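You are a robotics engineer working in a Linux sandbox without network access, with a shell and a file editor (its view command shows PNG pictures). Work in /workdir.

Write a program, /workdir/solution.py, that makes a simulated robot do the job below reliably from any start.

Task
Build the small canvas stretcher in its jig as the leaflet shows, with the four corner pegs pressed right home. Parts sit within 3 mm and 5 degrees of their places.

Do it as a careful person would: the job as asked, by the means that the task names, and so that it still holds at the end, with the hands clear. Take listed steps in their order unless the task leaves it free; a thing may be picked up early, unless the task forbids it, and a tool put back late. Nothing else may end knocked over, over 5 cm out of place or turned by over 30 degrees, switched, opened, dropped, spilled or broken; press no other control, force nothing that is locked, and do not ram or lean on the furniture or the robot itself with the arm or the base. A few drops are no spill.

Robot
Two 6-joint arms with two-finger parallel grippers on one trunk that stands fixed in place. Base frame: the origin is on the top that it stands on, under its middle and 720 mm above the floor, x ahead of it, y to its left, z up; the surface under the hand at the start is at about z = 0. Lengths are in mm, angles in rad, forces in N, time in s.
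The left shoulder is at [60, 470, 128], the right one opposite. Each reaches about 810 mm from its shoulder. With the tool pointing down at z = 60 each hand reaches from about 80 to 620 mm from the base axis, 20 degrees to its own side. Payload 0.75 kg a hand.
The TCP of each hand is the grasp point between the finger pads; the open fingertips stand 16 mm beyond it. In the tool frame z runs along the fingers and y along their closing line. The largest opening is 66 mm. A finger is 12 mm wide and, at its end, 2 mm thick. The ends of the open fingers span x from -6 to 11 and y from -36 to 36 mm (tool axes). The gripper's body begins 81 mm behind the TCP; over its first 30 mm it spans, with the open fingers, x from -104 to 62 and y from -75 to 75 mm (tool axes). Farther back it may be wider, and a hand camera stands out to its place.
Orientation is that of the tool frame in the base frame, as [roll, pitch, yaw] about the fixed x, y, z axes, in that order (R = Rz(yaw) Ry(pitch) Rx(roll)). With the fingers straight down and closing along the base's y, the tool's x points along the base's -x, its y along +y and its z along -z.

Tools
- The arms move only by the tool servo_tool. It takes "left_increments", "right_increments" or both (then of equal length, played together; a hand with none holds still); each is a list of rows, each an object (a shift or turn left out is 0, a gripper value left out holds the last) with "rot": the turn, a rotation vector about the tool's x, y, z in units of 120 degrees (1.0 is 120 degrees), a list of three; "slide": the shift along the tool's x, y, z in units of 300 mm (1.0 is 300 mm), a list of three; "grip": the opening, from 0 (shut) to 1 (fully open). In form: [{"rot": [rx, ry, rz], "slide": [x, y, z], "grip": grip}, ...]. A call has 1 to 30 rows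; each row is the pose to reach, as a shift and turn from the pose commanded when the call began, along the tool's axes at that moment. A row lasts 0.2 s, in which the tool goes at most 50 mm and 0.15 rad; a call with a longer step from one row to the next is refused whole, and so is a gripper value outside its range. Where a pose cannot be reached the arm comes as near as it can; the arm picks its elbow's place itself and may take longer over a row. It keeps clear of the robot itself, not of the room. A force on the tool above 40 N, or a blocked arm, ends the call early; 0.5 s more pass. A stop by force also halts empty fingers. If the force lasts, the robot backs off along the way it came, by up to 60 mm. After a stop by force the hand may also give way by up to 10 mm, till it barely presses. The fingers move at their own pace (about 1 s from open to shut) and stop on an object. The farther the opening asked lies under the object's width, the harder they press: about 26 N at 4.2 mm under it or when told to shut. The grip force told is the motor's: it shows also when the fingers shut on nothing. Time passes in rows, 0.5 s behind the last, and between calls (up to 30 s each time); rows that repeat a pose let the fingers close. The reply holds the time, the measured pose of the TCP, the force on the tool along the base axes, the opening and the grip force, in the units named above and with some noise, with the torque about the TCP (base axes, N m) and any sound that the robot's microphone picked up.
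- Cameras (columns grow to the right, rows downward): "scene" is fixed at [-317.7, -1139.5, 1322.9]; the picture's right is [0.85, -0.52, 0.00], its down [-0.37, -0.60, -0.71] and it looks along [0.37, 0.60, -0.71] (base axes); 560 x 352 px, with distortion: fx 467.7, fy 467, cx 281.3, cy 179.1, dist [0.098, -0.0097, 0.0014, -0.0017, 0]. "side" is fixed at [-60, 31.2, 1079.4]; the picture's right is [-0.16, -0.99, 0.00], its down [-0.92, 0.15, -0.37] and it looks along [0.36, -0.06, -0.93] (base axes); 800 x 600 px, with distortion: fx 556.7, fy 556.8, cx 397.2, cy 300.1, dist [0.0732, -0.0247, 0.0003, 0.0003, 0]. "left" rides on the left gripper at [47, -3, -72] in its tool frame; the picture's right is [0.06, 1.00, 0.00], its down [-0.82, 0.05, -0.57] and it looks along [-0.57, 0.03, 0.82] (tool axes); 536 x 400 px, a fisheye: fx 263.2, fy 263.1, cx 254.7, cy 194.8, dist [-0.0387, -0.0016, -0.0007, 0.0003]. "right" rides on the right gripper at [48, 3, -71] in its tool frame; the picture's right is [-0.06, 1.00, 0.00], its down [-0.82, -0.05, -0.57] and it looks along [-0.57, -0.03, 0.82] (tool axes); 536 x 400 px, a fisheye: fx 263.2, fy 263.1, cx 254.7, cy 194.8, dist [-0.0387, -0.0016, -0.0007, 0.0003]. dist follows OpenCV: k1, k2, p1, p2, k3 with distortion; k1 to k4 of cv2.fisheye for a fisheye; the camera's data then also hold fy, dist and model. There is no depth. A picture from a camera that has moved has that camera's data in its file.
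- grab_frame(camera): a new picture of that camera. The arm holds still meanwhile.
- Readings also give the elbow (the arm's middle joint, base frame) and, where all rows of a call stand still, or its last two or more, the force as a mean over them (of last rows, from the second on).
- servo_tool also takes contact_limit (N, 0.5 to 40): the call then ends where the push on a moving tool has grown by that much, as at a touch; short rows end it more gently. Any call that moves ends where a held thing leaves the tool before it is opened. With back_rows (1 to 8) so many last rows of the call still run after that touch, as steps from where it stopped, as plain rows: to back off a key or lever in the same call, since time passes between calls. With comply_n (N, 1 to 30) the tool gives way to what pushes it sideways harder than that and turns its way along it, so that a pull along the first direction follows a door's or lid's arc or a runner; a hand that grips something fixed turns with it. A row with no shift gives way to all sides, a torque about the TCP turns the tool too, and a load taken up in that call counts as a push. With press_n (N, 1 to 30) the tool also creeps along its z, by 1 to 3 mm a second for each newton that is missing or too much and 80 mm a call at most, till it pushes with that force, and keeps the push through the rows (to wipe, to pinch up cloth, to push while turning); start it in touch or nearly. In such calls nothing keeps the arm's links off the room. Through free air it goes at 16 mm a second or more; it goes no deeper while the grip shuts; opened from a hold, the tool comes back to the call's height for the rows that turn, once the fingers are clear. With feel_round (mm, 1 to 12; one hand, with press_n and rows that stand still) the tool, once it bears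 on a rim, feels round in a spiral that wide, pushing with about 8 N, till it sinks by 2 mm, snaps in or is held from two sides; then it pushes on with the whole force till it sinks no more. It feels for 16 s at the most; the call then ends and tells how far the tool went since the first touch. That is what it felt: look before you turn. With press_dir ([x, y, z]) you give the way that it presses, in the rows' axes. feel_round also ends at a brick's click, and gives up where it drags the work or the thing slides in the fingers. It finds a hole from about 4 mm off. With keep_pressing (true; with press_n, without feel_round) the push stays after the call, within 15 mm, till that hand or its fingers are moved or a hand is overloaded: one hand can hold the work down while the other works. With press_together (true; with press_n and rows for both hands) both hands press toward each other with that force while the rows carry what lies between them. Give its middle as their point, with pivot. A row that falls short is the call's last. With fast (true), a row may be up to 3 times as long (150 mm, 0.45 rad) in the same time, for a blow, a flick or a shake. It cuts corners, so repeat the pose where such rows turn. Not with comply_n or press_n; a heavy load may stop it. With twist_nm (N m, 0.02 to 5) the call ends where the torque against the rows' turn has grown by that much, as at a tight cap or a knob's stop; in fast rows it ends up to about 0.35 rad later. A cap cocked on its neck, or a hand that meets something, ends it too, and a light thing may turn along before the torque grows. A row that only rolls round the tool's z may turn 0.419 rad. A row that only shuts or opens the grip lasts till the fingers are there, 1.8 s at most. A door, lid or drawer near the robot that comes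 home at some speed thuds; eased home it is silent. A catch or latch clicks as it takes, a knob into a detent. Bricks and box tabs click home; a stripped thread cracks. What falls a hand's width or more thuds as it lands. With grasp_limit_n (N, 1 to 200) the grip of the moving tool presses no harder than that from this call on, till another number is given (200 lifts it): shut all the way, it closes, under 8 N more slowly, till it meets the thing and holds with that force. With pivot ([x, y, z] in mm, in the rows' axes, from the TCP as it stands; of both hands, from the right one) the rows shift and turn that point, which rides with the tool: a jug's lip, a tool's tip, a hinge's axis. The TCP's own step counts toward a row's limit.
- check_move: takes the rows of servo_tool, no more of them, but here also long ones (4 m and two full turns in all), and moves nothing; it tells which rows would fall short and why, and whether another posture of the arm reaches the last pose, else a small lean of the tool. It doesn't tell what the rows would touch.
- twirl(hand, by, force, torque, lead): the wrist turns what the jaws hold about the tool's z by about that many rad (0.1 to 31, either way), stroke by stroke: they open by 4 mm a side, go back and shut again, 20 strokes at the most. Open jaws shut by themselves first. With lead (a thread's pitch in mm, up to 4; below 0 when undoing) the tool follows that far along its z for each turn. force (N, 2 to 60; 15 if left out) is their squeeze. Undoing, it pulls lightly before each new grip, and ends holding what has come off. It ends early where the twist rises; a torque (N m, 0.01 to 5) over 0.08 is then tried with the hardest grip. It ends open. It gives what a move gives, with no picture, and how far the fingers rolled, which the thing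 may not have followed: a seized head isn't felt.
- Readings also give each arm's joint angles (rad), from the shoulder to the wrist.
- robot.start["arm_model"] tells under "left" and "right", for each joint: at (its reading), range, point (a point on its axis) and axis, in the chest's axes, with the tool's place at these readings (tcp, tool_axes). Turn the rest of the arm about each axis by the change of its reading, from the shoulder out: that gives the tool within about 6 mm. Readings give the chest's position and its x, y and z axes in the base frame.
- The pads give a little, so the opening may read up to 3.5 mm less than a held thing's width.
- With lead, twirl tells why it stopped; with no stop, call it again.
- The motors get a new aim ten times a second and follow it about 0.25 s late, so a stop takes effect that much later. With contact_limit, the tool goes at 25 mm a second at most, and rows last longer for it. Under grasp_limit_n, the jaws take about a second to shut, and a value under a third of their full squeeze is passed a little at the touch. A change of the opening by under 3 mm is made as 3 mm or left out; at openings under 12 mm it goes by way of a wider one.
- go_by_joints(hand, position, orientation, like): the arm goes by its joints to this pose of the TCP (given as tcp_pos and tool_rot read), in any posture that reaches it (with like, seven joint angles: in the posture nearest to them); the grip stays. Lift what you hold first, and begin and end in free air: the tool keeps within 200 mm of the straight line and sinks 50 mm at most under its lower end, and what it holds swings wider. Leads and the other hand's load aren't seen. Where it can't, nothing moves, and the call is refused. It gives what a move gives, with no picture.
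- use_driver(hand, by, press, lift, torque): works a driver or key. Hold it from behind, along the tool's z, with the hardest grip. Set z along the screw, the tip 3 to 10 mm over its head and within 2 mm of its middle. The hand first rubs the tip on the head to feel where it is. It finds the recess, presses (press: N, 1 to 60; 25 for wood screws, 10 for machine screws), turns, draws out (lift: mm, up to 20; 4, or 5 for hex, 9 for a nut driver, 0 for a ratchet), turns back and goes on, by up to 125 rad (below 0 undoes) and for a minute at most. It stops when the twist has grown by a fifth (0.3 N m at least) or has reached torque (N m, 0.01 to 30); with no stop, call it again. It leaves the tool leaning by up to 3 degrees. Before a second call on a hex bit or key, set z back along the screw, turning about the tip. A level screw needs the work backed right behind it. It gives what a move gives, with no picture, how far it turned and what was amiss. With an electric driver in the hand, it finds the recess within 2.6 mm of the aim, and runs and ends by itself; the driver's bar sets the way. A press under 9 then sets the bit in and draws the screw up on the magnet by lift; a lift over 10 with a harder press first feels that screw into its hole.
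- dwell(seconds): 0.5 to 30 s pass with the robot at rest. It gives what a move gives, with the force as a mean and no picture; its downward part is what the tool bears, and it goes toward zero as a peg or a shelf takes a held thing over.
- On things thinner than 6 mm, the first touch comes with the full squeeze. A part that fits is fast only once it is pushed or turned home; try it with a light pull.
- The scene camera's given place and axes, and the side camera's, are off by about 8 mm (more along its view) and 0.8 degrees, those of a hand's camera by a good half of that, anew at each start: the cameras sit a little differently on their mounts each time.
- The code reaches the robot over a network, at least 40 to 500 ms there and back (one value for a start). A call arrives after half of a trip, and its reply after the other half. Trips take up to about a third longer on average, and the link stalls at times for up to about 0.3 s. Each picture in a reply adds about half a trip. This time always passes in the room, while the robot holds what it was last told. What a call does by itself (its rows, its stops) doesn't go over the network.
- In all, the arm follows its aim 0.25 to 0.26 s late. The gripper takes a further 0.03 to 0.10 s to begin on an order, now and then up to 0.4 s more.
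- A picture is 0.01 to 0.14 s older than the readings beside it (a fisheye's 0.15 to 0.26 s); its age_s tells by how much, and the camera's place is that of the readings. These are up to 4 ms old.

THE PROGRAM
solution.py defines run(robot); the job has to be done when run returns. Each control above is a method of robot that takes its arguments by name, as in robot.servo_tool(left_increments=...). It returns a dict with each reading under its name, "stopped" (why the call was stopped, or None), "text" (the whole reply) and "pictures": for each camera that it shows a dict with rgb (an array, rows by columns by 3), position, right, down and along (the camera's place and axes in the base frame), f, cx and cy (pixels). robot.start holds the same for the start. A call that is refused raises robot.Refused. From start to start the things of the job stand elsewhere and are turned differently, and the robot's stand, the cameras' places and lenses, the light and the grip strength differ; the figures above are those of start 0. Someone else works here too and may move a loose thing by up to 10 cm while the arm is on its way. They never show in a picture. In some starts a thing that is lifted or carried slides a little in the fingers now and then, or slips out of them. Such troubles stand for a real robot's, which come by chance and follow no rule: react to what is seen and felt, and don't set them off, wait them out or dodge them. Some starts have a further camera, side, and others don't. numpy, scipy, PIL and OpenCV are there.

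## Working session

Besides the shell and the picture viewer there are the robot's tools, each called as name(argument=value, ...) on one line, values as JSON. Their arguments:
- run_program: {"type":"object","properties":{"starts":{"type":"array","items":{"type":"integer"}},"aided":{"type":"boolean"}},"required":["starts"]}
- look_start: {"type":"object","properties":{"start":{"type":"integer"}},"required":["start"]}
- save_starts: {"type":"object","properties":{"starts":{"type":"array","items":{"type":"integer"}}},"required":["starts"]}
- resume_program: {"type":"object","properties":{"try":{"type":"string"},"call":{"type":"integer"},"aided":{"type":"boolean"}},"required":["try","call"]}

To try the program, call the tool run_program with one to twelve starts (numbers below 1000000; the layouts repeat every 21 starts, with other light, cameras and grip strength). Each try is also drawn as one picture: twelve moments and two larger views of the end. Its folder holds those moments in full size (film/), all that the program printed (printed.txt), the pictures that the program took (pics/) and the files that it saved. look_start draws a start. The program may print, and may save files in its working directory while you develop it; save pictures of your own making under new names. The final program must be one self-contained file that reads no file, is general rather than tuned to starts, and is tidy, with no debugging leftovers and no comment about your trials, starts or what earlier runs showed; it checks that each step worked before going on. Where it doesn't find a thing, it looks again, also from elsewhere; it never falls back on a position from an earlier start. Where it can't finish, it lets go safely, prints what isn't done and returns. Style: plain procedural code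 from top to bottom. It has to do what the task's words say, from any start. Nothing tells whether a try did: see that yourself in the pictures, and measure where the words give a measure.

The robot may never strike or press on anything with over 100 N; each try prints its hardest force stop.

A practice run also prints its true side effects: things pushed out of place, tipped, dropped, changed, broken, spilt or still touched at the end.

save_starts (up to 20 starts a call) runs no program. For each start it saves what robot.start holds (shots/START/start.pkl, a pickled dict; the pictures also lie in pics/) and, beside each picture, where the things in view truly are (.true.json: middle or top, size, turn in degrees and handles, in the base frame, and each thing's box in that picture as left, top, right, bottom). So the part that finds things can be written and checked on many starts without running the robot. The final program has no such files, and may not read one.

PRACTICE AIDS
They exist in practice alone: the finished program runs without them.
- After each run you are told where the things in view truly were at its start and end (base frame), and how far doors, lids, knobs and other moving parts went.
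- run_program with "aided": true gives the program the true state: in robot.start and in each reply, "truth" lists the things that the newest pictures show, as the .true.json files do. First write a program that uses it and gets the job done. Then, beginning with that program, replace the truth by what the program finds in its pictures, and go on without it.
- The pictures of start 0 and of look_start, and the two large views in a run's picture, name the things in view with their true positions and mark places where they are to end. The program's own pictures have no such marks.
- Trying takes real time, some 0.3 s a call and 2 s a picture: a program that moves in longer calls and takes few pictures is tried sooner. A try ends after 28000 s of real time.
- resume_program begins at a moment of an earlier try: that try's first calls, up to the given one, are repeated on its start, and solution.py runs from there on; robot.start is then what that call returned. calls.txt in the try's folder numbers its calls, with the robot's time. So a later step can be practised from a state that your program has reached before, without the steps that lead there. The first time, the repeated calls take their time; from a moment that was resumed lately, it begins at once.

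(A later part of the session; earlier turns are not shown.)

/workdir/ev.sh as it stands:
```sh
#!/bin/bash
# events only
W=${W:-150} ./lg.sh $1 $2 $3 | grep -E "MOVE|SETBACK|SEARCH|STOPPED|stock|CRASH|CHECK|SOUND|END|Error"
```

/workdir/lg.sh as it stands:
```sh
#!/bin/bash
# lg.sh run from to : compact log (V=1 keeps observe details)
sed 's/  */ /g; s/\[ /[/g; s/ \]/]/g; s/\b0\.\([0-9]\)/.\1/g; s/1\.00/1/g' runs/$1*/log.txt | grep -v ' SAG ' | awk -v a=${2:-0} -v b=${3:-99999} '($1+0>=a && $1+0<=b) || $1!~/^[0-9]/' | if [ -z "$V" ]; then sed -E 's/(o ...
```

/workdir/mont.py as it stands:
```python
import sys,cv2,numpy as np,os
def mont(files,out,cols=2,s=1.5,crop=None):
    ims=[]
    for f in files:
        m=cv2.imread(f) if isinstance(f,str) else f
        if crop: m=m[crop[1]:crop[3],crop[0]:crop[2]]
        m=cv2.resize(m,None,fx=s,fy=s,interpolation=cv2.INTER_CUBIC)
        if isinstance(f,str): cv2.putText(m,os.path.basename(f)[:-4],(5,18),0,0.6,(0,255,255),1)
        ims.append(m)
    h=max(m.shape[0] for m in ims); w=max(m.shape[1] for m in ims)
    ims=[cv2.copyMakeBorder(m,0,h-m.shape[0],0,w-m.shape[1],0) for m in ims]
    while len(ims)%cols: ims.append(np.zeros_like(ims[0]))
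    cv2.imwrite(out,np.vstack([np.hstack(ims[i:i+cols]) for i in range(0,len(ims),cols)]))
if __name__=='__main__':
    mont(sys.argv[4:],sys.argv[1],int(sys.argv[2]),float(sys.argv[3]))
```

```bash
cd /workdir; cat src/h_look.py src/i_pick.py
```

```text
# ---------------------------------------------------------------- moving about and looking

SURE = 0.6


def over_table(arm, swing, radius, z, spin=0.0, lean=0.0):
    """A tool pose at this radius from the arm's shoulder, swung (degrees) from straight ahead toward the other arm."""
    inward = -DEG if arm["hand"] == "left" else DEG
    place = SHOULDER[arm["hand"]] * (1, 1, 0) + about_z(swing * inward) @ (radius, 0, z)
    return pose(place, downward((swing + spin) * inward, lean * DEG))


def load_of(arm):
    return (arm["load"]["kind"], arm["grip"]) if arm["load"] else None


def is_holding(arm):
    return arm["width"] - 4 < arm["opening"] < arm["width"] + 2.5


def check_hold(arm):
    if not is_holding(arm):
        raise Setback("the part is not in the fingers")


def make_room(robot, scene, arm):
    for other in scene["arms"]:
        if other is not arm and not other["parked"]:
            park(robot, scene, other)


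def travel(robot, scene, arm, T, opening=None):
    """Take the hand through free air to this pose, after parking the other one."""
    make_room(robot, scene, arm)
    arm["parked"] = False
    cross_over(robot, scene, arm, T, opening)


def cross_over(robot, scene, arm, T, opening):
    cloud, widest = obstacles(scene, arm["load"]), max(arm["opening"], opening or 0)
    for path in itertools.islice(plan_way(arm, joints_now(arm), joints_for(arm["hand"], T), widest, cloud, load_of(arm)), 8):
        if robot_allows(robot, arm, path):
            follow(robot, arm, path, 0.7 if arm["load"] else 0.85, opening)
            return
    raise Setback(f"no clear way for the {arm['hand']} arm")


def park(robot, scene, arm):
    cross_over(robot, scene, arm, over_table(arm, 0, 270, 240), None)
    arm["parked"] = True


def take_view(robot, arm):
    view = make_view(robot.grab_frame(camera=arm["hand"])["pictures"][arm["hand"]])
    view.update(read=arm["read"], opening=arm["opening"])
    return place_view(arm, view)


def place_view(arm, view):
    """Give a view its camera's pose, as far as the arm is known by now."""
    mark_room(view, arm["mount"], view["opening"])
    view.update(camera=tool_pose(arm["hand"], view["read"] + arm["offset"]) @ arm["mount"],
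                spread=camera_spread(arm, view["read"], arm["doubt"]))
    return view


def get_bearings(robot, scene, arm):
    """Find where the arm's camera sits, where the jig is, and how far off the arm's joints read."""
    for swing, radius, spin in ((58, 400, 0), (45, 400, 10), (70, 380, -10), (58, 330, 0), (50, 410, 60), (66, 400, -60)):
        travel(robot, scene, arm, over_table(arm, swing, radius, 250, spin, -10), 28)
        narrow = take_view(robot, arm)
        set_fingers(robot, arm, FULL_OPENING)
        view = take_view(robot, arm)
        arm["mount"] = fit_mount(arm["drawn_mount"], [narrow, view])
        found = search_jig(place_view(arm, view), view["camera"])
        if found:
            break
    else:
        raise Setback("the jig was not found")
    note_sight(arm, view, found[1], found[0], found[2])
    jig = dict(kind="jig", pose=calibrate([arm], found[0]), seated=True)
    side = 1 if arm["hand"] == "left" else -1
    for x, y, z, heading, lean in ((50, 110, 125, -147, 0), (-115, 20, 125, 23, 0), (-15, 20, 115, -60, 22)):
        T = pose(carry(jig["pose"], (x, y * side, z)), downward(heading * side * DEG, lean * DEG))
        while strain(arm, T) > 1.5:
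            T[:2, 3] += 15 * unit(SHOULDER[arm["hand"]][:2] - T[:2, 3])
        travel(robot, scene, arm, T)
        settle(robot, arm, T)
        view = take_view(robot, arm)
        camera, _, shares, weight = fit_view(view, view["camera"], view["spread"], [jig], {0: None}, (12, 12, 8, 5, 3, 2))
        LOG("bearing", arm["hand"], shares, view=view)
        if shares[0][1] > 0.7:
            note_sight(arm, view, camera, jig["pose"], weight)
            jig["pose"] = calibrate([arm], jig["pose"])
    return jig


def survey_views(robot, scene, arm, jig, round_number):
    """Pictures of an arm's side of the table; each later round takes them from somewhere else."""
    chance, views, cloud = np.random.default_rng(round_number), [], obstacles(scene)
    far = jig[0, 3] + 80
    stands = [(58, 390, 250, 0, -12), (95, 220, 250, 0, -15), (42, 290, 240, 0, -15), (5, 250, 250, 0, -15), (22, far, 230, 0, -10)]
    for stand in stands:
        for _ in range(30):
            T = over_table(arm, *(stand + min(round_number, 1) * chance.uniform((-14, -50, -70, -60, -5), (14, 70, 0, 60, 15))))
            if strain(arm, T) < 2 and clearance(T, FULL_OPENING, cloud) > 30:
                travel(robot, scene, arm, T, FULL_OPENING)
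                views.append(take_view(robot, arm))
                break
    return views


def set_up(robot, scene):
    """Learn both arms, the jig and the room, and find the parts."""
    arms, views = scene["arms"], []
    for arm in arms[::-1]:
        jig = get_bearings(robot, scene, arm)
        scene["room"] = room_points(jig["pose"], 40)
        views += [(arm, view) for view in survey_views(robot, scene, arm, jig["pose"], 0)]
    jig["pose"] = calibrate(arms, jig["pose"])
    views = [place_view(arm, view) for arm, view in views]
    things = [jig] + find_timber(views, [jig], [14])
    scene.update(things=things + find_pegs(views, things, [0], []), room=room_points(jig["pose"], find_leaflet(views, jig["pose"])))
    LOG("found", [(t["kind"], t["pose"][:3, 3].round()) for t in scene["things"]], find_leaflet(views, jig["pose"]), [a["offset"] / DEG for a in arms])


def close_views(robot, scene, spot):
    """Two pictures from near a spot, by the arm that gets there best."""
    chance, cloud, views = np.random.default_rng(len(scene["lost"]) + 100 * scene["rounds"]), obstacles(scene), []
    stands = [pose((*chance.normal(spot[:2], 30), 150), downward(chance.uniform(-np.pi, np.pi), chance.uniform(-0.5, 0.5))) for _ in range(100)]
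    stands = np.array([T for T in stands if clearance(T, FULL_OPENING, cloud) > 25]).reshape(-1, 4, 4)
    arm = min(scene["arms"], key=lambda arm: np.minimum(reach_cost(arm, stands), 3).sum())
    for T in stands[reach_cost(arm, stands) < 2.5][:2]:
        travel(robot, scene, arm, T, FULL_OPENING)
        views.append(take_view(robot, arm))
    return views


def anchor(view, fixed):
    """Put right the camera's pose in a view that shows the jig."""
    camera, _, shares, weight = fit_view(view, view["camera"], view["spread"], fixed, dict.fromkeys(range(len(fixed))), (10, 6, 3, 2))
    if shares[0][0] > 60 and shares[0][1] > 0.6:
        view.update(camera=camera, spread=np.linalg.inv(np.linalg.inv(view["spread"]) + weight) + np.diag(CAMERA_PLAY ** 2))


def likely_spots(scene, lost):
    """Guesses (score, thing) at where a part may be that was let go: right under where it was, or in a seat near that."""
    kind, (x, y, _), heights = lost["kind"], lost["pose"][:3, 3], height_map(scene["things"])
    guesses = [(0.8, dict(kind=kind, pose=raised(place, 4 * (kind == "peg")), perched=True))
               for place in open_places(scene, kind) if np.hypot(*(place[:2, 3] - (x, y))) < 40]
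    if kind == "peg":
        return guesses + [(0.75, dict(kind=kind, pose=flat(x, y, max(height_at(heights, np.array([x, y])), 0) + 18)))]
    return guesses + [(0.75, come_to_rest(kind, x, y, yaw_of(lost["pose"]), heights))]


def take_stock(robot, scene):
    """Look over the table anew: forget what is no longer in its place, and find what is missing."""
    things, jig = scene["things"], scene["things"][0]
    sought = {thing["kind"]: thing for thing in scene["lost"] if thing["kind"] in short_of(things) and thing["kind"] != "block"}
    views = [view for thing in sought.values() for view in close_views(robot, scene, thing["pose"][:3, 3])]
    views += [view for arm in scene["arms"] for view in survey_views(robot, scene, arm, jig["pose"], scene["rounds"])]
    for view in views:
        anchor(view, [thing for thing in things if thing.get("seated")])
    for thing in things:
        if not thing.get("seated") and thing["kind"] != "peg" and best_views(thing, views) and judge(thing, things, views) < 0.55:
            for moved in things:
                if moved is thing or (moved["kind"] == "peg" and distance_to(thing, moved["pose"][:3, 3]) < 8):
                    forget(scene, moved)
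    doubts = [thing["pose"][:2, 3] for thing in scene["lost"] if thing["kind"] == "peg"]
    before = len(scene["things"])
    scene["things"] += accept([guess for thing in sought.values() for guess in likely_spots(scene, thing)], views, scene["things"])
    scene["things"] += find_timber(views, scene["things"], [14, 28, 42])
    scene["things"] += find_pegs(views, scene["things"], [0, 12, 30], doubts)
    LOG("stock", [(t["kind"], t["pose"][:3, 3].round()) for t in sought.values()], "->", [(t["kind"], t["pose"][:3, 3].round()) for t in scene["things"][before:]])
    scene["rounds"] = scene["rounds"] + 1 if short_of(scene["things"]) else 0


def grip_spread(arm, grip):
    """The covariance of a load's pose: it may have shifted along the fingers' faces and swung between them."""
    own = (1.5, 0.5, 0.7, 0.01, 0.015, 0.01) if arm["load"]["kind"] == "peg" else (3, 0.7, 2, 0.025, 0.06, 0.025)
    axes = block_diag(grip[:3, :3], grip[:3, :3])
    return axes.T @ np.diag(own) ** 2 @ axes


def sureness(thing, shares):
    """One figure for how well a thing fits a picture, lengthwise and crosswise; the glossy pegs are let off lightly."""
    count, share, crosswise = shares
    return (share + 0.15 if thing["kind"] == "peg" else min(share, crosswise + 0.15)) * (count >= 5)


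def observe(scene, arm, view, thing, spread, reaches):
    """Fit a thing, loose or in the hand, with the jig and what is seated in it as landmarks, and say how surely.

    If the picture bears them out, puts right the thing's pose and the hand's.
    """
    if thing is arm["load"]:
        thing["pose"] = view["camera"] @ inverse(arm["mount"]) @ arm["grip"]
    things, spreads = [thing] + neighbours(scene["things"], thing), {0: spread}
    for number, other in enumerate(things):
        if number and other.get("seated"):
            spreads[number] = None if other["kind"] == "jig" else resting_spread(other, 0.4, 0.003)
        elif number and distance_to(other, thing["pose"][:3, 3]) < 70:
            spreads[number] = resting_spread(other, 3, 0.03)
    camera, poses, shares, _ = fit_view(view, view["camera"], view["spread"], things, spreads, reaches, 0 if thing is arm["load"] else None)
    LOG("observe", thing["kind"], " ".join("%s:%d/%.2f/%.2f" % (things[n]["kind"][:2], *s) for n, s in shares.items() if s[0] > 20 or n == 0), "cam", step_of(inverse(view["camera"]) @ camera) * D6, "thing", step_of(inverse(thing["pose"]) @ poses[0]) * D6, view=view)
    if sureness(thing, shares[0]) >= SURE:
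        tool = camera @ inverse(arm["mount"])
        arm["local"] = joints_for(arm["hand"], tool) - view["read"] - arm["offset"]
        for number in spreads:
            if things[number].get("seated"):
                things[number]["seen"] = poses[number]
            elif sureness(things[number], shares[number]) >= SURE:
                things[number]["pose"] = poses[number]
        if thing is arm["load"]:
            arm["grip"] = inverse(tool) @ thing["pose"]
    return sureness(thing, shares[0])


def search_grip(scene, arm, view):
    """The load's pose in the tool that fits the picture best, of many ways it may have slid and swung; the old one in doubt."""
    thing, tool, fits = arm["load"], tool_now(arm), []
    axis = np.eye(3)[2 if thing["kind"] == "peg" else 0]
    for swing, slide in itertools.product((0, 8, -8, 16, -16, 26, -26, 38, -38, 52, -52, 68, -68, 85, -85), (0, 7, -7, 16, -16)):
        grip = pose(PAD, about_y(swing * DEG)) @ pose(-PAD) @ arm["taken"] @ pose(slide * axis)
        things = [dict(thing, pose=tool @ grip)] + neighbours(scene["things"], thing)
        _, poses, shares, _ = fit_view(view, tool @ arm["mount"], view["spread"], things, {0: grip_spread(arm, grip)}, (8, 5, 3, 2), 0)
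        score = 0.5 + (sureness(thing, shares[0]) - 0.5) * shares[0][0] / (shares[0][0] + 12)
        fits.append((score - 0.1 * bool(fits) - np.sqrt(abs(swing)) / 60 - abs(slide) / 120, inverse(tool) @ poses[0]))
    LOG("LOAD SEARCH", fits[0][0], max(fit[0] for fit in fits), step_of(inverse(arm["taken"]) @ max(fits, key=lambda fit: fit[0])[1]) * D6)
    return max(fits, key=lambda fit: fit[0])[1]


def look_at_load(robot, scene, arm):
    """See how the load sits in the fingers, even if it has slid or swung in them, and where the hand is."""
    check_hold(arm)
    view, thing = take_view(robot, arm), arm["load"]
    arm["grip"] = arm["taken"]
    if observe(scene, arm, view, thing, grip_spread(arm, arm["grip"]), (8, 5, 3, 2)) < 0.72:
        arm["grip"] = arm["taken"] = search_grip(scene, arm, view)
        if observe(scene, arm, view, thing, grip_spread(arm, arm["grip"]), (8, 5, 3, 2)) < SURE:
            raise Setback(f"the {NAME[thing['kind']]} is not seen in the fingers")


def look_at_resting(robot, scene, arm, thing, doubt):
    """Whether a thing rests within about so many millimetres of where it is thought to be; puts its pose right."""
    spread = resting_spread(thing, doubt, (0.03 if is_lying(thing) else 0.01) * doubt)
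    return observe(scene, arm, take_view(robot, arm), thing, spread, (14, 10, 6, 3, 2)) >= SURE


# ---------------------------------------------------------------- taking a part and setting it down

def radius_of(arm):
    return np.linalg.norm(tool_now(arm)[:2, 3] - SHOULDER[arm["hand"]][:2])


def dip(robot, arm, depth):
    """Lower the tool by the shoulder alone: friction holds the other joints just as they are."""
    aims = np.tile(arm["aim"], (int(depth / 2) + 4, 1))
    aims[:, 1] = resting_aim(arm)[1] + DRAG[1] + np.minimum(np.arange(len(aims)) * 2, depth) / radius_of(arm)
    play(robot, arm, aims)


def load_miss(arm, goal):
    """How far the load is from a goal: its shift and turn along the base's axes."""
    T = tool_now(arm) @ arm["grip"]
    return np.r_[T[:3, 3] - goal[:3, 3], turn_of(T[:3, :3] @ goal[:3, :3].T)]


def way_out(scene, arm, T):
    """The least level shift of the tool that takes its load from under the rim of the arm's base."""
    axis, load = SHOULDER[arm["hand"]][:2], dict(kind=arm["load"]["kind"], pose=T @ arm["grip"])
    cloud = obstacles(scene, arm["load"])
    cloud = cloud[np.linalg.norm(cloud[:, :2] - axis, axis=1) > 110]
    for length, heading in itertools.product(range(0, 70, 8), np.arange(24) * np.pi / 12):
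        shift = about_z(heading) @ (length, 0, 0)
        if (np.linalg.norm((hull_points(load) + shift)[:, :2] - axis, axis=1).min() > 130
                and (not length or clearance(pose(shift) @ T, arm["opening"], cloud, load_of(arm)) > 3)):
            return shift
    return np.zeros(3)


def pick(robot, scene, move):
    """From over a part: look at it, take it and lift it."""
    thing, arm = move["thing"], move["arm"]
    relative = inverse(thing["pose"]) @ move["pick"]
    if not look_at_resting(robot, scene, arm, thing, 4):
        forget(scene, thing)
        raise Setback(f"a {NAME[thing['kind']]} is not where it was")
    target = thing["pose"] @ relative
    go_straight(robot, arm, raised(target, 24), 0.4, move["opening"])
    settle(robot, arm, raised(target, 24), 2)
    go_straight(robot, arm, target, 0.2)
    LOG("at grasp", tool_now(arm)[:3, 3] - target[:3, 3], arm["force"])
    if tool_now(arm)[2, 3] > target[2, 3] + 0.8:
        dip(robot, arm, tool_now(arm)[2, 3] - target[2, 3])
    if tool_now(arm)[2, 3] > target[2, 3] + 4:
        raise Setback(f"the fingers do not get down round the {NAME[thing['kind']]}")
    arm.update(width=move["width"], mishaps=0)
    set_fingers(robot, arm, 0)
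    LOG("closed", tool_now(arm)[:3, 3] - target[:3, 3], arm["force"], arm["opening"])
    check_hold(arm)
    arm["grip"] = arm["taken"] = grip_after(thing, tool_now(arm), move["width"])
    arm["load"] = thing
    shift = way_out(scene, arm, raised(target, 8))
    if shift.any():
        LOG("WAY OUT", shift)
        go_straight(robot, arm, raised(target, 8), 0.1)
        target = pose(shift) @ target
        go_straight(robot, arm, raised(target, 8), 0.15)
    go_straight(robot, arm, raised(target, 25), 0.15)
    go_straight(robot, arm, above(scene, arm, target, 95))
    LOG("lifted", arm["force"], arm["opening"])
    look_at_load(robot, scene, arm)


def carry_over(robot, scene, arm, goal, entry):
    """Carry the load to high over its goal, and see that it can still be put there; gives the opening for letting go."""
    travel(robot, scene, arm, above(scene, arm, goal @ inverse(arm["grip"]), entry + 60))
    look_at_load(robot, scene, arm)
    put, cloud = goal @ inverse(arm["grip"]), obstacles(scene, arm["load"])
    if clearance(put, arm["width"] + 2, cloud) < 0 or strain(arm, put) == np.inf:
        raise Setback(f"the {NAME[arm['load']['kind']]} has shifted too far in the fingers")
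    return (opening_for(put, arm["width"], cloud) or [arm["width"] + 5])[0]


def let_go(robot, arm, opening):
    """Stop pushing, open the fingers and draw the hand up clear."""
    play(robot, arm, [resting_aim(arm)] * 2)
    set_fingers(robot, arm, opening)
    arm["load"] = None
    start = tool_now(arm)
    go_straight(robot, arm, raised(start, 25), 0.2)
    go_straight(robot, arm, raised(start, HOVER))
    set_fingers(robot, arm, FULL_OPENING)


def touch_down(robot, arm, goal):
    """Lower the load until what is under it holds the hand up."""
    for _ in range(8):
        height = load_miss(arm, goal)[2]
        depth = np.clip(height + 4, 4, 14)
        dip(robot, arm, depth)
        LOG("set down", load_miss(arm, goal) * D6, arm["force"])
        if load_miss(arm, goal)[2] > height - depth + 2.5:
            break


def set_down(robot, scene, arm, goal):
    """Rest the load at a stopover."""
    thing = arm["load"]
    leaving = carry_over(robot, scene, arm, goal, 10)
    for height in (25, 9):
        go_straight(robot, arm, raised(goal, height) @ inverse(arm["grip"]), 0.3)
        settle(robot, arm, raised(goal, height) @ inverse(arm["grip"]))
        look_at_load(robot, scene, arm)
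    touch_down(robot, arm, goal)
    thing.update(pose=pose(load_miss(arm, goal)[:3] * (1, 1, 0)) @ goal, perched=False)
    let_go(robot, arm, leaving)
    if not look_at_resting(robot, scene, arm, thing, 3):
        forget(scene, thing)
        raise Setback(f"the {NAME[thing['kind']]} did not stay where it was put")


def lay_aside(robot, scene, arm):
    """Put the load on a free spot of the table by feel alone."""
    thing = arm["load"]
    cloud = obstacles(scene, thing)
    plan = planner_for(thing, [arm], cloud)
    spots = [T for lying in (True, False) for _, T in stopovers(scene, thing, cloud, lying)]
    move = next(filter(None, (plan([T], 63 * DEG) for T in spots)), None)
    goal = move["goal"] if move else tool_now(arm) @ arm["grip"]
    if move:
        travel(robot, scene, arm, above(scene, arm, move["put"], 70))
        go_straight(robot, arm, raised(move["put"], 25), 0.2)
    touch_down(robot, arm, goal if move else raised(goal, -goal[2, 3]))
    thing["pose"] = tool_now(arm) @ arm["grip"]
    forget(scene, thing)
    let_go(robot, arm, arm["width"] + 12)
```

```bash
cd /workdir; cat src/j_seat.py src/k_job.py
```

```text
# ---------------------------------------------------------------- seating a part

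# How high over its seat a part first meets what guides it, and how far from its middle.
ENTRY = dict(long=17.5, short=17.5, cross=18, peg=18, brace=16)
SPAN = dict(long=100, short=80, cross=80, peg=0, brace=42)
BEARERS = dict(peg=("short",), brace=("long", "short"))
# Where a part that does not sink is tried next: millimetres along the camera's heading, which a picture tells least well.
SEEK = (0, 1.5, -1.5, 3, -3)


def as_seen(scene, kind, place):
    """A peg's or a brace's place, moved along with the bars under it as the last picture showed them."""
    spot = place[:3, 3]
    shifts = [carry(bar["seen"] @ inverse(bar["pose"]), spot) - spot for bar in scene["things"]
              if bar["kind"] in BEARERS.get(kind, ()) and bar.get("seated") and distance_to(bar, spot) < 20]
    return pose(np.mean(shifts, 0)) @ place if shifts else place


def line_up(robot, scene, arm, place):
    """Hold the load just over its seat, so that a dip of the shoulder takes it in; gives the seat as it was seen."""
    kind = arm["load"]["kind"]
    for step in range(10):
        goal = as_seen(scene, kind, place)
        entering = raised(goal, ENTRY[kind]) @ inverse(arm["grip"])
        mouth = pose((*goal[:2, 3], 46 if kind == "brace" else 30))
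        miss = step_of(inverse(mouth) @ tool_now(arm) @ inverse(entering) @ mouth)
        slopes = joint_slopes(arm["hand"], joints_now(arm), inverse(entering) @ mouth)
        after_dip = np.eye(6) - np.outer(slopes[:, 1] / slopes[2, 1], np.eye(6)[2])
        left = after_dip @ miss
        aside = np.linalg.norm(left[[0, 1, 5]] * (1, 1, SPAN[kind]))
        LOG("line up", step, left * D6, "height", miss[2], "goal", goal[:3, 3] - place[:3, 3])
        if aside > 3.5 or np.linalg.norm(left[3:5]) > 1.3 * DEG or not 1 < miss[2] < 30:
            q = joints_for(arm["hand"], entering) - np.eye(6)[1] * (9 if 1 < miss[2] < 30 else 18) / radius_of(arm)
            go_straight(robot, arm, tool_pose(arm["hand"], q), 0.3)
            settle(robot, arm, tool_pose(arm["hand"], q))
        elif miss[2] > 13:
            dip(robot, arm, miss[2] - 7)
        elif aside > (0.65 if kind in ("peg", "brace") else 0.9) + 0.07 * step and step < 8:
            trim = np.linalg.solve((after_dip @ slopes)[[0, 1, 5], 3:], -0.8 * left[[0, 1, 5]])
            shake(robot, arm, arm["aim"] + np.r_[0, 0, 0, trim], DEAD_BAND * (0, 0, 0, 1, 1, 1))
        else:
            return goal
        look_at_load(robot, scene, arm)
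    raise Setback(f"the {NAME[kind]} could not be lined up")


def work_in(robot, arm, goal):
    """Dip the load into its guides, then wiggle it down to its seat; where it stays up, ease off and try beside that."""
    kind = arm["load"]["kind"]
    dip(robot, arm, load_miss(arm, goal)[2] - ENTRY[kind] + 5 + 6 * (kind == "peg"))
    LOG("poke", load_miss(arm, goal) * D6, arm["force"])
    beat = np.sin(np.arange(22)[:, None] * (1.1, 0, 1.1, 1.1, 1.1, 1.7) + np.pi / 2 * np.array((0, 0, 1, 0, 1, 0)))
    heading, shift, before, stalls = unit(tool_now(arm)[:3, 0] * (1, 1, 0)), np.zeros(3), np.inf, 0
    while (miss := load_miss(arm, goal))[2] > 1.2:
        stalled, before = miss[2] > before - 1.5, min(before, miss[2])
        if stalled and stalls == len(SEEK):
            break
        if stalled:
            shift, stalls = SEEK[stalls] * heading + 0.5 * (shift - miss[:3]) * (1, 1, 0), stalls + 1
        q = joints_for(arm["hand"], pose(shift) @ raised(goal, max(miss[2] - 5, 0)) @ inverse(arm["grip"]))
        pushing = aim_for(arm, q) + lead_for(arm, q, 2.5) + 0.6 * DEAD_BAND * np.eye(6)[1]
        easing = pushing - stalled * np.eye(6)[1] * (2 * DEAD_BAND[1] + 5 / radius_of(arm))
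        play(robot, arm, [*(np.linspace(easing, pushing, len(beat)) + (1.25 + 0.3 * stalled) * DEAD_BAND * beat), pushing, pushing])
        LOG("wiggle", stalls, load_miss(arm, goal) * D6, arm["force"])


def put_in(robot, scene, arm, place):
    """Put the load into its place in the jig and let go of it."""
    thing = arm["load"]
    kind = thing["kind"]
    for _ in range(3):
        leaving = carry_over(robot, scene, arm, place, ENTRY[kind])
        goal = line_up(robot, scene, arm, place)
        work_in(robot, arm, raised(goal, 6 * (kind == "peg")))
        if kind == "peg" and load_miss(arm, goal)[2] < 10:
            thing["pose"] = raised(place, max(load_miss(arm, goal)[2], 5))
        else:
            look_at_load(robot, scene, arm)
        LOG("in?", step_of(inverse(place) @ thing["pose"]) * D6)
        if lies_in(thing, place):
            let_go(robot, arm, leaving)
            return
        go_straight(robot, arm, raised(tool_now(arm), 45), 0.2)
    raise Setback(f"the {NAME[kind]} does not go in")


def look_at_seat(robot, scene, arm, thing, place):
    """Whether a part that is no longer held is seen in its place."""
    spread = np.diag([0.8, 0.8, 1.2, 0.06, 0.06, 0.01] if thing["kind"] == "peg" else [2, 2, 2, 0.02, 0.02, 0.02]) ** 2
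    sure = observe(scene, arm, take_view(robot, arm), thing, spread, (10, 7, 5, 3, 2))
    LOG("seated?", step_of(inverse(place) @ thing["pose"]) * D6)
    return sure >= SURE and lies_in(thing, place)


def press_home(robot, arm, peg, place, force):
    """Press a peg down with the shut fingertips, and note how far it went."""
    top, T = carry(peg["pose"], (0, 0, 18 * np.sign(peg["pose"][2, 2]))), tool_now(arm)
    T[:3, 3] += np.r_[top[:2], place[2, 3] + 18] - carry(T, (2.5 - np.clip(20 * T[2, 0], -4, 4), 0, 16))
    proud = top[2] - place[2, 3] - 18
    go_straight(robot, arm, raised(T, proud + 9), 0.3, 0)
    settle(robot, arm, raised(T, proud + 9), 1.5)
    dip(robot, arm, tool_now(arm)[2, 3] - T[2, 3] - proud + 3)
    LOG("touch", tool_now(arm)[:3, 3] - T[:3, 3], arm["force"])
    q = joints_for(arm["hand"], T)
    pushing, resting = (aim_for(arm, q) + lead_for(arm, q, push) for push in (force, 4))
    play(robot, arm, [*np.linspace(arm["aim"], pushing, 14), pushing, pushing, pushing])
    peg["pose"] = raised(place, max(tool_now(arm)[2, 3] - T[2, 3], 0))
    LOG("press", force, tool_now(arm)[:3, 3] - T[:3, 3], arm["force"])
    play(robot, arm, np.linspace(arm["aim"], resting, 5))
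    go_straight(robot, arm, raised(T, proud + 10), 0.2)
    go_straight(robot, arm, raised(T, 32), 0.3)
    set_fingers(robot, arm, FULL_OPENING)


def make_sure(robot, scene, arm, thing, place):
    """See that a part has stayed in its place. Press a peg home, and once more unless it was heard to snap in."""
    seated = look_at_seat(robot, scene, arm, thing, place)
    for force in (26, 32) if thing["kind"] == "peg" else ():
        press_home(robot, arm, thing, place, force)
        seated = look_at_seat(robot, scene, arm, thing, place) and thing["pose"][2, 3] < place[2, 3] + 2
        if seated and arm["snapped"]:
            break
    if not seated:
        forget(scene, thing)
        raise Setback(f"the {NAME[thing['kind']]} did not stay in its seat")
    thing.update(pose=place, seen=place, seated=True, perched=False)


# ---------------------------------------------------------------- the job

ORDER = ("long", "short", "cross", "peg", "brace")
PATIENCE = 30


def vetted_move(robot, scene, kind):
    """The best next move whose poses pass the robot's own check."""
    for _ in range(15):
        move = next_move(scene, kind)
        arm = move["arm"]
        make_room(robot, scene, arm)
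        poses = [move["put"]] if arm["load"] else [move["pick"], move["put"]]
        barred = [(T, 20) for T in poses if not robot_reaches(robot, arm, T)]
        if not barred:
            return move
        arm["failed"] += barred
    raise Setback(f"no {NAME[kind]} is within reach")


def make_move(robot, scene, kind):
    """Take a part and seat it, or put it at a stopover. A pose at which that goes wrong stays in disfavour."""
    move = vetted_move(robot, scene, kind)
    arm, thing = move["arm"], move["thing"]
    LOG("MOVE", thing["kind"], arm["hand"], thing["pose"][:3, 3], move["goal"][:3, 3], move["seating"], LEAN(move["pick"]), LEAN(move["put"]), move["cost"])
    arm["snapped"] = False
    if not arm["load"]:
        arm["failed"].append((move["pick"], 1.5))
        travel(robot, scene, arm, raised(move["pick"], HOVER), FULL_OPENING)
        settle(robot, arm, raised(move["pick"], HOVER))
        if not (move["seating"] and lies_in(thing, move["goal"])):
            pick(robot, scene, move)
        arm["failed"].pop()
    arm["failed"].append((move["put"], 1.5))
    if move["seating"]:
        if arm["load"]:
            put_in(robot, scene, arm, move["goal"])
        make_sure(robot, scene, arm, thing, move["goal"])
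    else:
        set_down(robot, scene, arm, move["goal"])
    arm["failed"].pop()
    SAVE(scene)


def back_off(robot, scene, arm, keep):
    """After a setback, get a hand up into free air. It keeps its load if it may and if that has given little trouble."""
    with contextlib.suppress(Setback):
        if not (arm["load"] and is_holding(arm)):
            set_fingers(robot, arm, arm["opening"] + 8)
        if tool_now(arm)[2, 3] < 130:
            go_straight(robot, arm, above(scene, arm, tool_now(arm), 70), 0.2)
    renew_aim(robot, arm)
    if arm["load"]:
        arm["load"]["pose"] = tool_now(arm) @ arm["grip"]
        arm["mishaps"] += 1
        if not is_holding(arm):
            forget(scene, arm["load"])
            arm["load"] = None
        elif arm["mishaps"] > 3 or not keep:
            lay_aside(robot, scene, arm)


def build(robot, scene):
    """Go on with the job from wherever it stands."""
    if not scene["things"]:
        set_up(robot, scene)
    elif not any(arm["load"] for arm in scene["arms"]):
        take_stock(robot, scene)
    while short_of(scene["things"]) and scene["rounds"] < 2 and not any(arm["load"] for arm in scene["arms"]):
        take_stock(robot, scene)
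    SAVE(scene)
    for kind in ORDER:
        while open_places(scene, kind):
            make_move(robot, scene, kind)


def run(robot):
    arms = [make_arm(robot, hand) for hand in HANDS]
    trunk = np.concatenate([column((0, 0), 52, 0, 55), column((-20, 0), 50, 55, 500)])
    scene = dict(arms=arms, things=[], lost=[], rounds=0, room=trunk)
    for attempt in range(PATIENCE):
        try:
            for arm in arms:
                back_off(robot, scene, arm, True)
            build(robot, scene)
            break
        except (Setback, robot.Refused) as trouble:
            print(f"Setback: {trouble}")
            LOG("SETBACK", trouble)
            SAVE(scene)
    for arm in arms:
        try:
            back_off(robot, scene, arm, False)
            park(robot, scene, arm)
        except (Setback, robot.Refused) as trouble:
            print(f"The {arm['hand']} hand could not be parked: {trouble}")
    undone = [f"{count} x {NAME[kind]}" for kind in ORDER
              if (count := COUNT[kind] - sum(thing["kind"] == kind and "seated" in thing for thing in scene["things"]))]
    print("Not done: " + ", ".join(undone) if undone else "The stretcher is built.")
    LOG("END", undone)
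```

```bash
cd /workdir; cp -r src w/src_025; for s in 1 6 20 24; do echo "== $s"; ./ev.sh 025_start$s/ | grep -v SOUND; done
```

```text
== 1
== 6
== 20
== 24sed: can't read runs/025_start1/*/log.txt: No such file or directory
sed: can't read runs/025_start6/*/log.txt: No such file or directory
sed: can't read runs/025_start20/*/log.txt: No such file or directory
sed: can't read runs/025_start24/*/log.txt: No such file or directory
```

View /workdir/runs/025_start1/film.png

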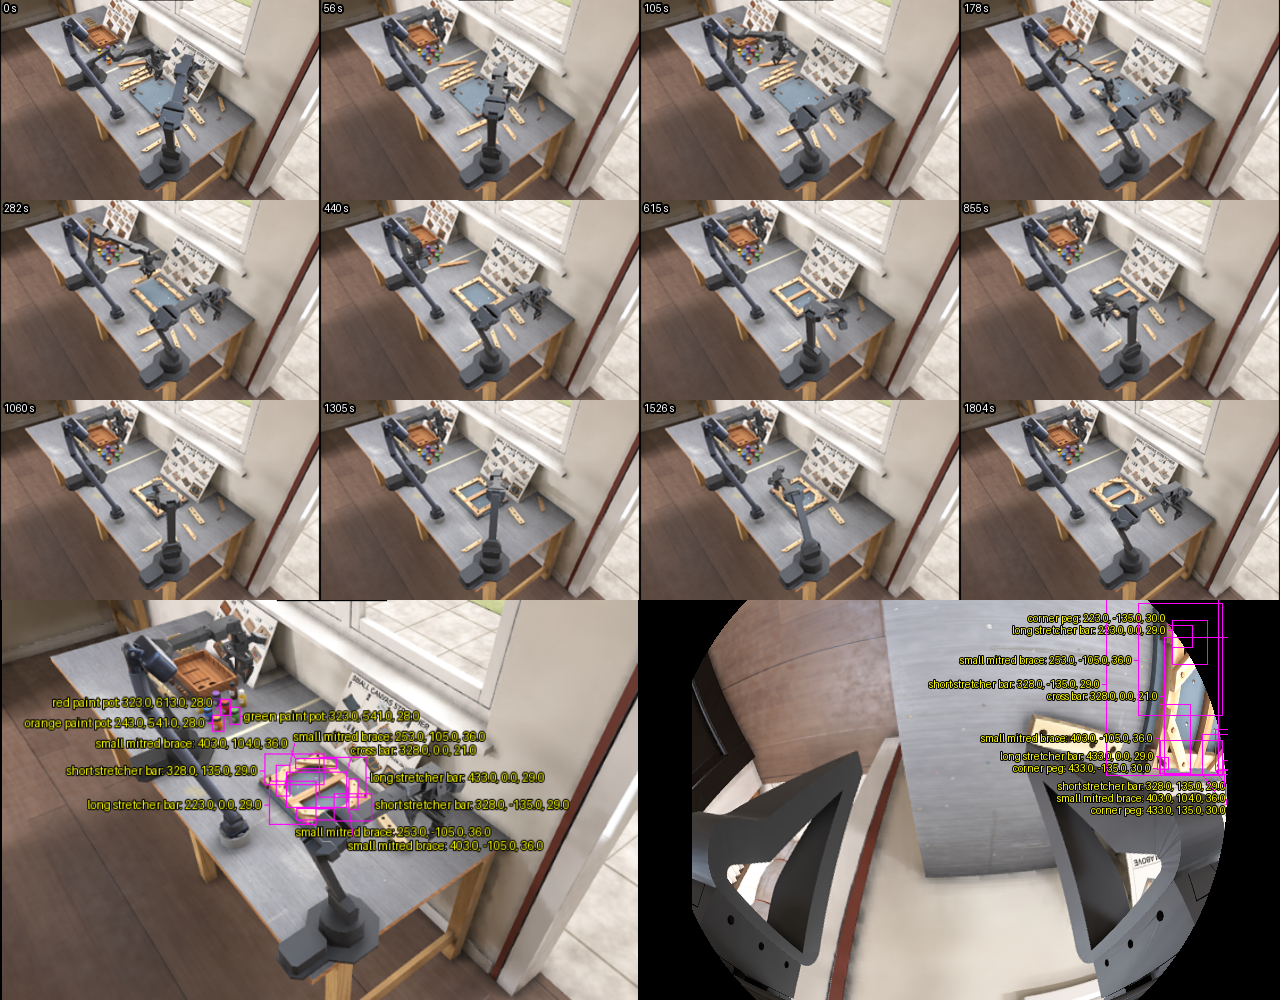

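```bash
cd /workdir; sed -i 's#runs/$1\*/log.txt#runs/$1/log.txt#' lg.sh; for s in 1 6 20 24; do echo "== $s"; ./ev.sh 025_start$s | grep -v SOUND; done
```

```text
== 1
76 120 MOVE long left [304.59 221.97 -.02] [223.67 1.2 12.] True 0 0 1.25
106 187 MOVE long left [324.35 276.42 -.03] [433.64 4.74 12.] True 0 0 1.97
139 253 MOVE short left [420.42 323.2 -.06] [326.38 137.95 12.] True 0 0 .42
174 322 MOVE short right [145.39 -203.66 -.02] [330.93 -132.01 12.] True 0 0 .47
207 386 MOVE cross left [388.6 419.88 -.01] [328.65 2.97 12.] True 0 0 .41
216 404 STOPPED servo_tool stopped in row 9 (left hand): the held thing left the tool; the commanded pose is now the measured one
216 404 SETBACK stopped in row 9 (left hand): the held thing left the tool; the commanded pose is now the measured one
261 473 stock [('cross', ([391., 416., 96.]))] -> [('cross', ([386., 415., -0.]))]
265 479 MOVE cross left [386.32 414.95 -.05] [328.65 2.97 12.] True 9 10 .76
279 506 LOAD SEARCH .57 .57 [.47 -.02 2.18 -.1 .19 -.22]
279 506 SETBACK the cross bar is not seen in the fingers
284 515 MOVE cross left [327.06 -.22 162.1] [328.65 2.97 12.] True 10 9 1.33
313 609 MOVE peg right [367.76 -299.97 5.] [100. 162.97 18.] False 30 60 3.03
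345 676 MOVE peg left [100.92 161.82 18.] [431.36 139.72 30.] True 0 0 .04
387 770 MOVE peg right [494.72 -244.13 5.] [100. -157.03 18.] False 30 60 3.44
420 839 MOVE peg right [97.03 -158.56 17.91] [435.91 -130.24 30.] True 0 0 .03
461 926 MOVE peg right [500.18 -287.26 5.01] [100. -157.03 18.] False 30 59 3.60
493 997 MOVE peg right [96.63 -158.6 17.91] [225.94 -133.78 30.] True 0 0 .03
534 1081 MOVE peg right [522.03 -392.18 5.] [180. 242.97 18.] False 32 60 6.05
568 1160 MOVE peg left [178.94 243.02 18.] [221.39 136.18 30.] True 0 0 .04
608 1239 MOVE brace right [296.89 -363.7 -.11] [405.41 -100.75 30.] True 0 0 .39
645 1311 MOVE brace right [189.29 -351.5 -.02] [255.43 -103.28 30.] True 20 20 1.44
680 1380 MOVE brace right [624.85 -312.42 -.04] [308.66 2.63 30.] False 41 42 5.25
694 1422 SETBACK no clear way for the right arm
699 1435 MOVE brace right [624.26 -314.66 122.7] [260. -317.03 0.] False 41 41 3.94
717 1465 MOVE brace right [257.84 -318.2 -.07] [251.9 106.69 30.] True 20 20 1.61
751 1535 CHECK right hand would fall short: row 14 (row 14: the arm would meet the robot's body; short by 6.0 mm and .0 rad; no clear posture re
753 1535 CHECK right hand would fall short: row 14 (row 14: the arm would meet the robot's body; short by 7.0 mm and .0 rad; no clear posture re
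755 1535 CHECK right hand would fall short: row 14 (row 14: the arm would meet the robot's body; short by 6.0 mm and .0 rad; no clear posture re
757 1535 CHECK right hand would fall short: row 14 (row 14: the arm would meet the robot's body; short by 5.0 mm and .0 rad; no clear posture re
759 1535 CHECK right hand would fall short: row 14 (row 14: the arm would meet the robot's body; short by 4.0 mm and .0 rad; no clear posture re
761 1535 CHECK right hand would fall short: row 14 (row 14: the arm would meet the robot's body; short by 7.0 mm and .0 rad; no clear posture re
763 1535 CHECK right hand would fall short: row 14 (row 14: the arm would meet the robot's body; short by 5.0 mm and .0 rad; no clear posture re
765 1535 CHECK right hand would fall short: row 14 (row 14: the arm would meet the robot's body; short by 5.0 mm and .0 rad; no clear posture re
767 1535 CHECK right hand would fall short: row 5, 6, 7, 8, 9, 10, 11, 12, 13, 14 (row 5: the arm would meet the robot's body; short by 8.0 mm an
769 1535 CHECK right hand would fall short: row 6, 7, 8, 9, 10, 11, 12, 13, 14 (row 6: the arm would meet the robot's body; short by 22.0 mm and 
771 1535 CHECK right hand would fall short: row 6, 7, 14 (row 6: the arm would meet the robot's body; short by 37.0 mm and .07 rad; no clear pos
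773 1535 CHECK right hand would fall short: row 14 (row 14: the arm would meet the robot's body; short by 7.0 mm and .0 rad; no clear posture re
775 1535 CHECK right hand would fall short: row 14 (row 14: the arm would meet the robot's body; short by 5.0 mm and .0 rad; no clear posture re
777 1535 CHECK right hand would fall short: row 14 (row 14: the arm would meet the robot's body; short by 6.0 mm and .0 rad; no clear posture re
779 1535 CHECK right hand would fall short: row 6, 7, 8, 9, 10, 11, 12, 13, 14 (row 6: the arm would meet the robot's body; short by 23.0 mm and 
780 1535 SETBACK no brace is within reach
819 1634 stock [] -> []
820 1634 CHECK right hand would fall short: row 14 (row 14: the arm would meet the robot's body; short by 4.0 mm and .0 rad; no clear posture re
822 1634 CHECK right hand would fall short: row 14 (row 14: the arm would meet the robot's body; short by 7.0 mm and .0 rad; no clear posture re
824 1634 CHECK right hand would fall short: row 14 (row 14: the arm would meet the robot's body; short by 7.0 mm and .0 rad; no clear posture re
826 1634 CHECK right hand would fall short: row 14 (row 14: the arm would meet the robot's body; short by 6.0 mm and .0 rad; no clear posture re
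828 1634 CHECK right hand would fall short: row 14 (row 14: the arm would meet the robot's body; short by 7.0 mm and .0 rad; no clear posture re
830 1634 CHECK right hand would fall short: row 14 (row 14: the arm would meet the robot's body; short by 6.0 mm and .0 rad; no clear posture re
833 1634 MOVE brace right [55.17 -313.02 -.03] [308.66 2.63 30.] False 14 10 9.82
866 1723 MOVE brace left [309.47 1.73 29.99] [401.87 109.22 30.] True 0 0 .71
907 1804 END []
== 6
76 109 MOVE long left [338.24 207.48 -0.] [227.03 -2.8 12.] True 0 0 1.28
107 180 MOVE long left [245.44 255.44 -.05] [437.03 -3.02 12.] True 9 10 1.83
138 239 MOVE short left [393.26 344.59 -.02] [332.17 132.09 12.] True 0 0 .42
173 303 MOVE short right [334.08 -227.03 -.02] [331.89 -137.91 12.] True 0 0 .43
208 365 MOVE cross left [415.31 432.13 -.04] [332.03 -2.91 12.] True 0 0 .44
212 371 SETBACK a cross bar is not where it was
257 437 stock [('cross', ([415., 432., -0.]))] -> [('cross', ([381., 491., -0.]))]
261 445 MOVE cross left [381.42 491.49 -.02] [332.03 -2.91 12.] True 0 0 1.54
296 511 MOVE peg right [431.66 -357.65 23.97] [226.89 -137.8 30.] True 0 0 .02
335 586 MOVE peg right [428.16 -316.28 23.97] [436.89 -138.02 30.] True 0 0 .03
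376 666 MOVE peg right [520.49 -316.26 5.] [180. 237.09 18.] False 45 45 2.59
409 738 MOVE peg left [179.04 236.51 18.] [437.17 131.98 30.] True 0 0 .05
450 823 MOVE peg right [585.15 -274.72 5.] [540. -362.91 5.] False 20 19 11.20
480 876 MOVE peg right [539.34 -362.67 4.98] [180. 237.09 18.] False 32 60 6.03
512 948 MOVE peg left [178.71 236.39 17.94] [227.17 132.2 30.] True 0 0 .05
552 1024 MOVE brace right [505.64 -467.9 -.03] [406.92 -107.99 30.] True 0 0 .34
589 1094 MOVE brace right [374.08 -351.5 -.06] [256.92 -107.83 30.] True 0 0 .48
624 1158 MOVE brace right [107.99 -267.05 -0.] [257.14 102.17 30.] True 20 20 1.55
663 1234 MOVE brace right [286.83 -340.97 -.07] [312.03 -2.89 30.] False 0 0 2.85
694 1294 MOVE brace left [313.26 -2.05 30.] [407.14 102.01 30.] True 0 0 .72
735 1370 END []
== 20
76 115 MOVE long left [318.78 218.03 -.02] [226.22 .57 12.] True 0 0 1.24
109 190 MOVE long left [347.24 270.22 .02] [436.22 .16 12.] True 10 10 1.80
146 264 MOVE short right [341.36 -456.69 -0.] [330.95 -134.64 12.] True 0 0 .37
181 330 MOVE short left [389.57 355.02 -.01] [331.49 135.36 12.] True 0 0 .38
218 398 MOVE cross left [286.63 478.39 -.02] [331.22 .36 12.] True 10 0 2.50
234 431 LOAD SEARCH .57 .57 [-1.91 -.17 -1.07 .56 -.43 .08]
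234 431 SETBACK the cross bar is not seen in the fingers
239 442 MOVE cross left [329.24 2.48 164.32] [331.22 .36 12.] True 1 0 .15
263 506 MOVE peg right [562.15 -316.53 5.01] [180. 240.36 18.] False 40 50 2.40
295 574 MOVE peg left [179.46 239.74 18.01] [226.49 135.57 30.] True 0 0 .01
341 672 MOVE peg right [523.97 -280.99 5.03] [271.22 .48 48.] False 30 60 2.76
370 728 MOVE peg right [269.44 .71 48.03] [435.95 -134.84 30.] True 0 0 .02
412 814 MOVE peg right [517.5 -435.76 5.] [271.22 .48 48.] False 30 60 3.40
444 884 MOVE peg left [268.84 -.34 48.01] [436.49 135.16 30.] True 0 0 .02
488 975 MOVE peg right [404.47 -367.86 5.] [100. -79.64 18.] False 41 50 7.15
518 1036 MOVE peg right [100.65 -80.62 18.] [225.95 -134.43 30.] True 0 0 .11
557 1117 MOVE brace right [115.48 -178.68 -.09] [406.01 -104.78 30.] True 0 0 .36
588 1176 MOVE brace right [339.59 -285.73 -.16] [256.01 -104.49 30.] True 0 0 .48
621 1240 MOVE brace right [240.68 -320.91 -.01] [256.43 105.51 30.] True 20 20 1.57
655 1310 MOVE brace right [139.01 -325.38 -0.] [60. 160.36 0.] False 30 30 3.61
688 1379 MOVE brace left [59.98 158.97 -.02] [406.43 105.21 30.] True 0 0 .36
726 1453 END []
== 24
76 109 MOVE long left [369.58 281.96 -.01] [227.02 -.83 12.] True 0 0 1.25
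107 180 MOVE long left [325.34 212.57 -.1] [437.01 .63 12.] True 9 10 1.81
136 237 MOVE short left [240.74 360.82 .01] [331.08 134.9 12.] True 0 0 .42
175 310 MOVE short right [139.92 -49.07 -0.] [332.95 -135.1 12.] True 10 10 .78
184 330 STOPPED servo_tool stopped in row 9 (right hand): the held thing left the tool; the commanded pose is now the measured one
184 330 SETBACK stopped in row 9 (right hand): the held thing left the tool; the commanded pose is now the measured one
229 386 stock [('short', ([142., -53., 94.]))] -> [('short', ([141., -53., 0.]))]
231 386 MOVE short right [141.33 -52.66 0.] [332.95 -135.1 12.] True 0 0 .69
268 456 MOVE cross left [253.59 425.05 -.07] [332.01 -.1 12.] True 0 0 .66
308 534 MOVE peg right [424.1 -393.1 23.99] [437.95 -134.37 30.] True 0 0 .02
355 623 MOVE peg right [507.25 -295.18 5.] [180. 239.9 18.] False 40 50 2.31
388 700 MOVE peg left [178.03 238.35 17.98] [436.08 135.62 30.] True 0 0 .03
430 789 MOVE peg right [529.8 -350.16 5.] [100. 199.9 18.] False 30 59 3.06
461 851 MOVE peg left [99.49 198.47 18.] [226.08 134.17 30.] True 0 0 .03
504 934 MOVE peg right [465.26 -211.59 5.02] [60. -120.1 18.] False 30 59 3.83
534 988 MOVE peg right [59.46 -122.63 18.01] [227.95 -135.82 30.] True 0 0 .14
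577 1074 MOVE brace right [437.35 -467.43 -0.] [407.74 -104.58 30.] True 0 0 .33
581 1082 SETBACK a brace is not where it was
627 1146 stock [('brace', ([437., -467., -0.]))] -> [('brace', ([487., -484., -0.]))]
629 1146 MOVE brace right [486.85 -483.97 -.01] [407.74 -104.58 30.] True 0 0 .34
662 1212 MOVE brace right [137.94 -257.64 -.02] [257.74 -105.62 30.] True 0 0 .45
695 1272 MOVE brace right [295.36 -283.27 -.14] [256.29 104.38 30.] True 20 20 1.54
736 1350 MOVE brace right [368.13 -311.19 -.11] [312.01 -.24 30.] False 0 0 2.80
767 1412 MOVE brace left [311.84 -1.15 30.01] [406.29 105.42 30.] True 0 0 .69
808 1488 END []
```

```bash
cd /workdir; V=1 W=260 ./lg.sh 025_start1 265 295 | grep -v "^2[0-9]* [0-9]* line" | head -30; V=1 W=260 ./lg.sh 025_start20 218 245 | head -20
```

```text
265 479 MOVE cross left [386.32 414.95 -.05] [328.65 2.97 12.] True 9 10 .76
269 486 observe cross cr:149/1/1 cam [.07 .41 -.58 -.02 0. .03] thing [-3.94 -.29 -.02 0. .01 .1] #38
272 494 at grasp [.48 -.07 -.67] [1. .4 0.]
273 495 closed [.66 .14 -.48] [-.8 0. .6] 29.60
275 500 lifted [-.2 .6 -1.7] 29.50
276 500 observe cross cr:118/.98/1 cam [.85 -.87 .17 .22 .02 .34] thing [1.49 -.97 1. -.34 -.24 -.41] #39
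279 506 observe cross cr:118/.69/.36 sh:189/.98/.97 sh:187/.97/.94 cam [-.16 -.73 -.02 0. .01 -.05] thing [1.02 .17 1.69 -.08 .22 -.18] #40
279 506 LOAD SEARCH .57 .57 [.47 -.02 2.18 -.1 .19 -.22]
279 506 observe cross cr:116/.67/.43 sh:190/.97/.95 sh:187/.97/.94 cam [-.17 -.75 -.02 -0. .02 -.05] thing [1.06 .19 -.44 -.03 .07 .05] #41
279 506 SETBACK the cross bar is not seen in the fingers
284 515 MOVE cross left [327.06 -.22 162.1] [328.65 2.97 12.] True 10 9 1.33
288 525 observe cross cr:119/1/1 sh:169/.98/.93 sh:202/.97/.95 cam [-.61 -1.06 .25 -0. -.27 -.06] thing [1.13 1.13 -1.19 .13 -.14 -.13] #42
291 531 observe cross cr:118/.97/1 sh:62/.98/1 sh:86/1/1 lo:31/.94/1 cam [-.54 -1.56 .59 -.1 -.01 -.18] thing [1.2 .66 -1.83 .08 -0. .17] #43
293 534 observe cross cr:120/.93/1 sh:47/1/1 sh:70/1/1 lo:39/.77/1 cam [-.64 -1.64 .58 -.12 -.1 -.1] thing [.78 .9 -1.93 .15 -.01 .04] #44
294 538 poke [-.3 .67 13.2 .49 .23 .14] [-4.2 7. -.8]
295 543 wiggle 0 [.36 -.46 4.22 .04 .12 .03] [-2.1 1.8 .6]
218 398 MOVE cross left [286.63 478.39 -.02] [331.22 .36 12.] True 10 0 2.50
222 406 observe cross cr:86/1/1 cam [.29 .23 -.07 -.06 .07 .02] thing [-.61 2.66 -.01 -0. -0. -.16] #42
225 414 at grasp [.34 -.21 .25] [.9 .7 -1.6]
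226 416 closed [.44 -0. .36] [.6 -.1 .5] 31
226 416 WAY OUT [32. 0. 0.]
230 425 lifted [-.7 -1.2 -.3] 29.60
231 425 observe cross cr:127/.94/1 cam [0. 0. 0. 0. 0. 0.] thing [-3.18 -.04 -1.17 .91 -.67 .09] #43
234 431 observe cross cr:127/.76/.43 sh:131/.89/.85 sh:183/.97/.85 cam [-.12 -.38 .21 -.01 -.02 .01] thing [-1.78 -0. -1.46 .57 -.42 .06] #44
234 431 LOAD SEARCH .57 .57 [-1.91 -.17 -1.07 .56 -.43 .08]
234 431 observe cross cr:125/.78/.43 sh:131/.89/.85 sh:182/.96/.85 cam [-.12 -.38 .22 -.01 -.02 .01] thing [-.93 .2 -.49 .29 -.1 0.] #45
234 431 SETBACK the cross bar is not seen in the fingers
239 442 MOVE cross left [329.24 2.48 164.32] [331.22 .36 12.] True 1 0 .15
243 452 observe cross cr:123/.97/1 sh:171/.97/.91 sh:152/.94/.89 cam [-.3 -.7 -.43 -.1 -.19 .01] thing [1.34 .85 0. .5 .34 -.26] #46
243 452 line up 0 [-.5 3.39 0. 5.73 3.41 -.11] height 56.76 goal [0. 0. 0.]
```

```bash
cd /workdir; python3 mont.py w/m.png 2 0.75 runs/025_start1/v040.jpg runs/025_start1/v042.jpg runs/025_start20/v044.jpg runs/025_start20/v046.jpg
```

```text
(no output)
```

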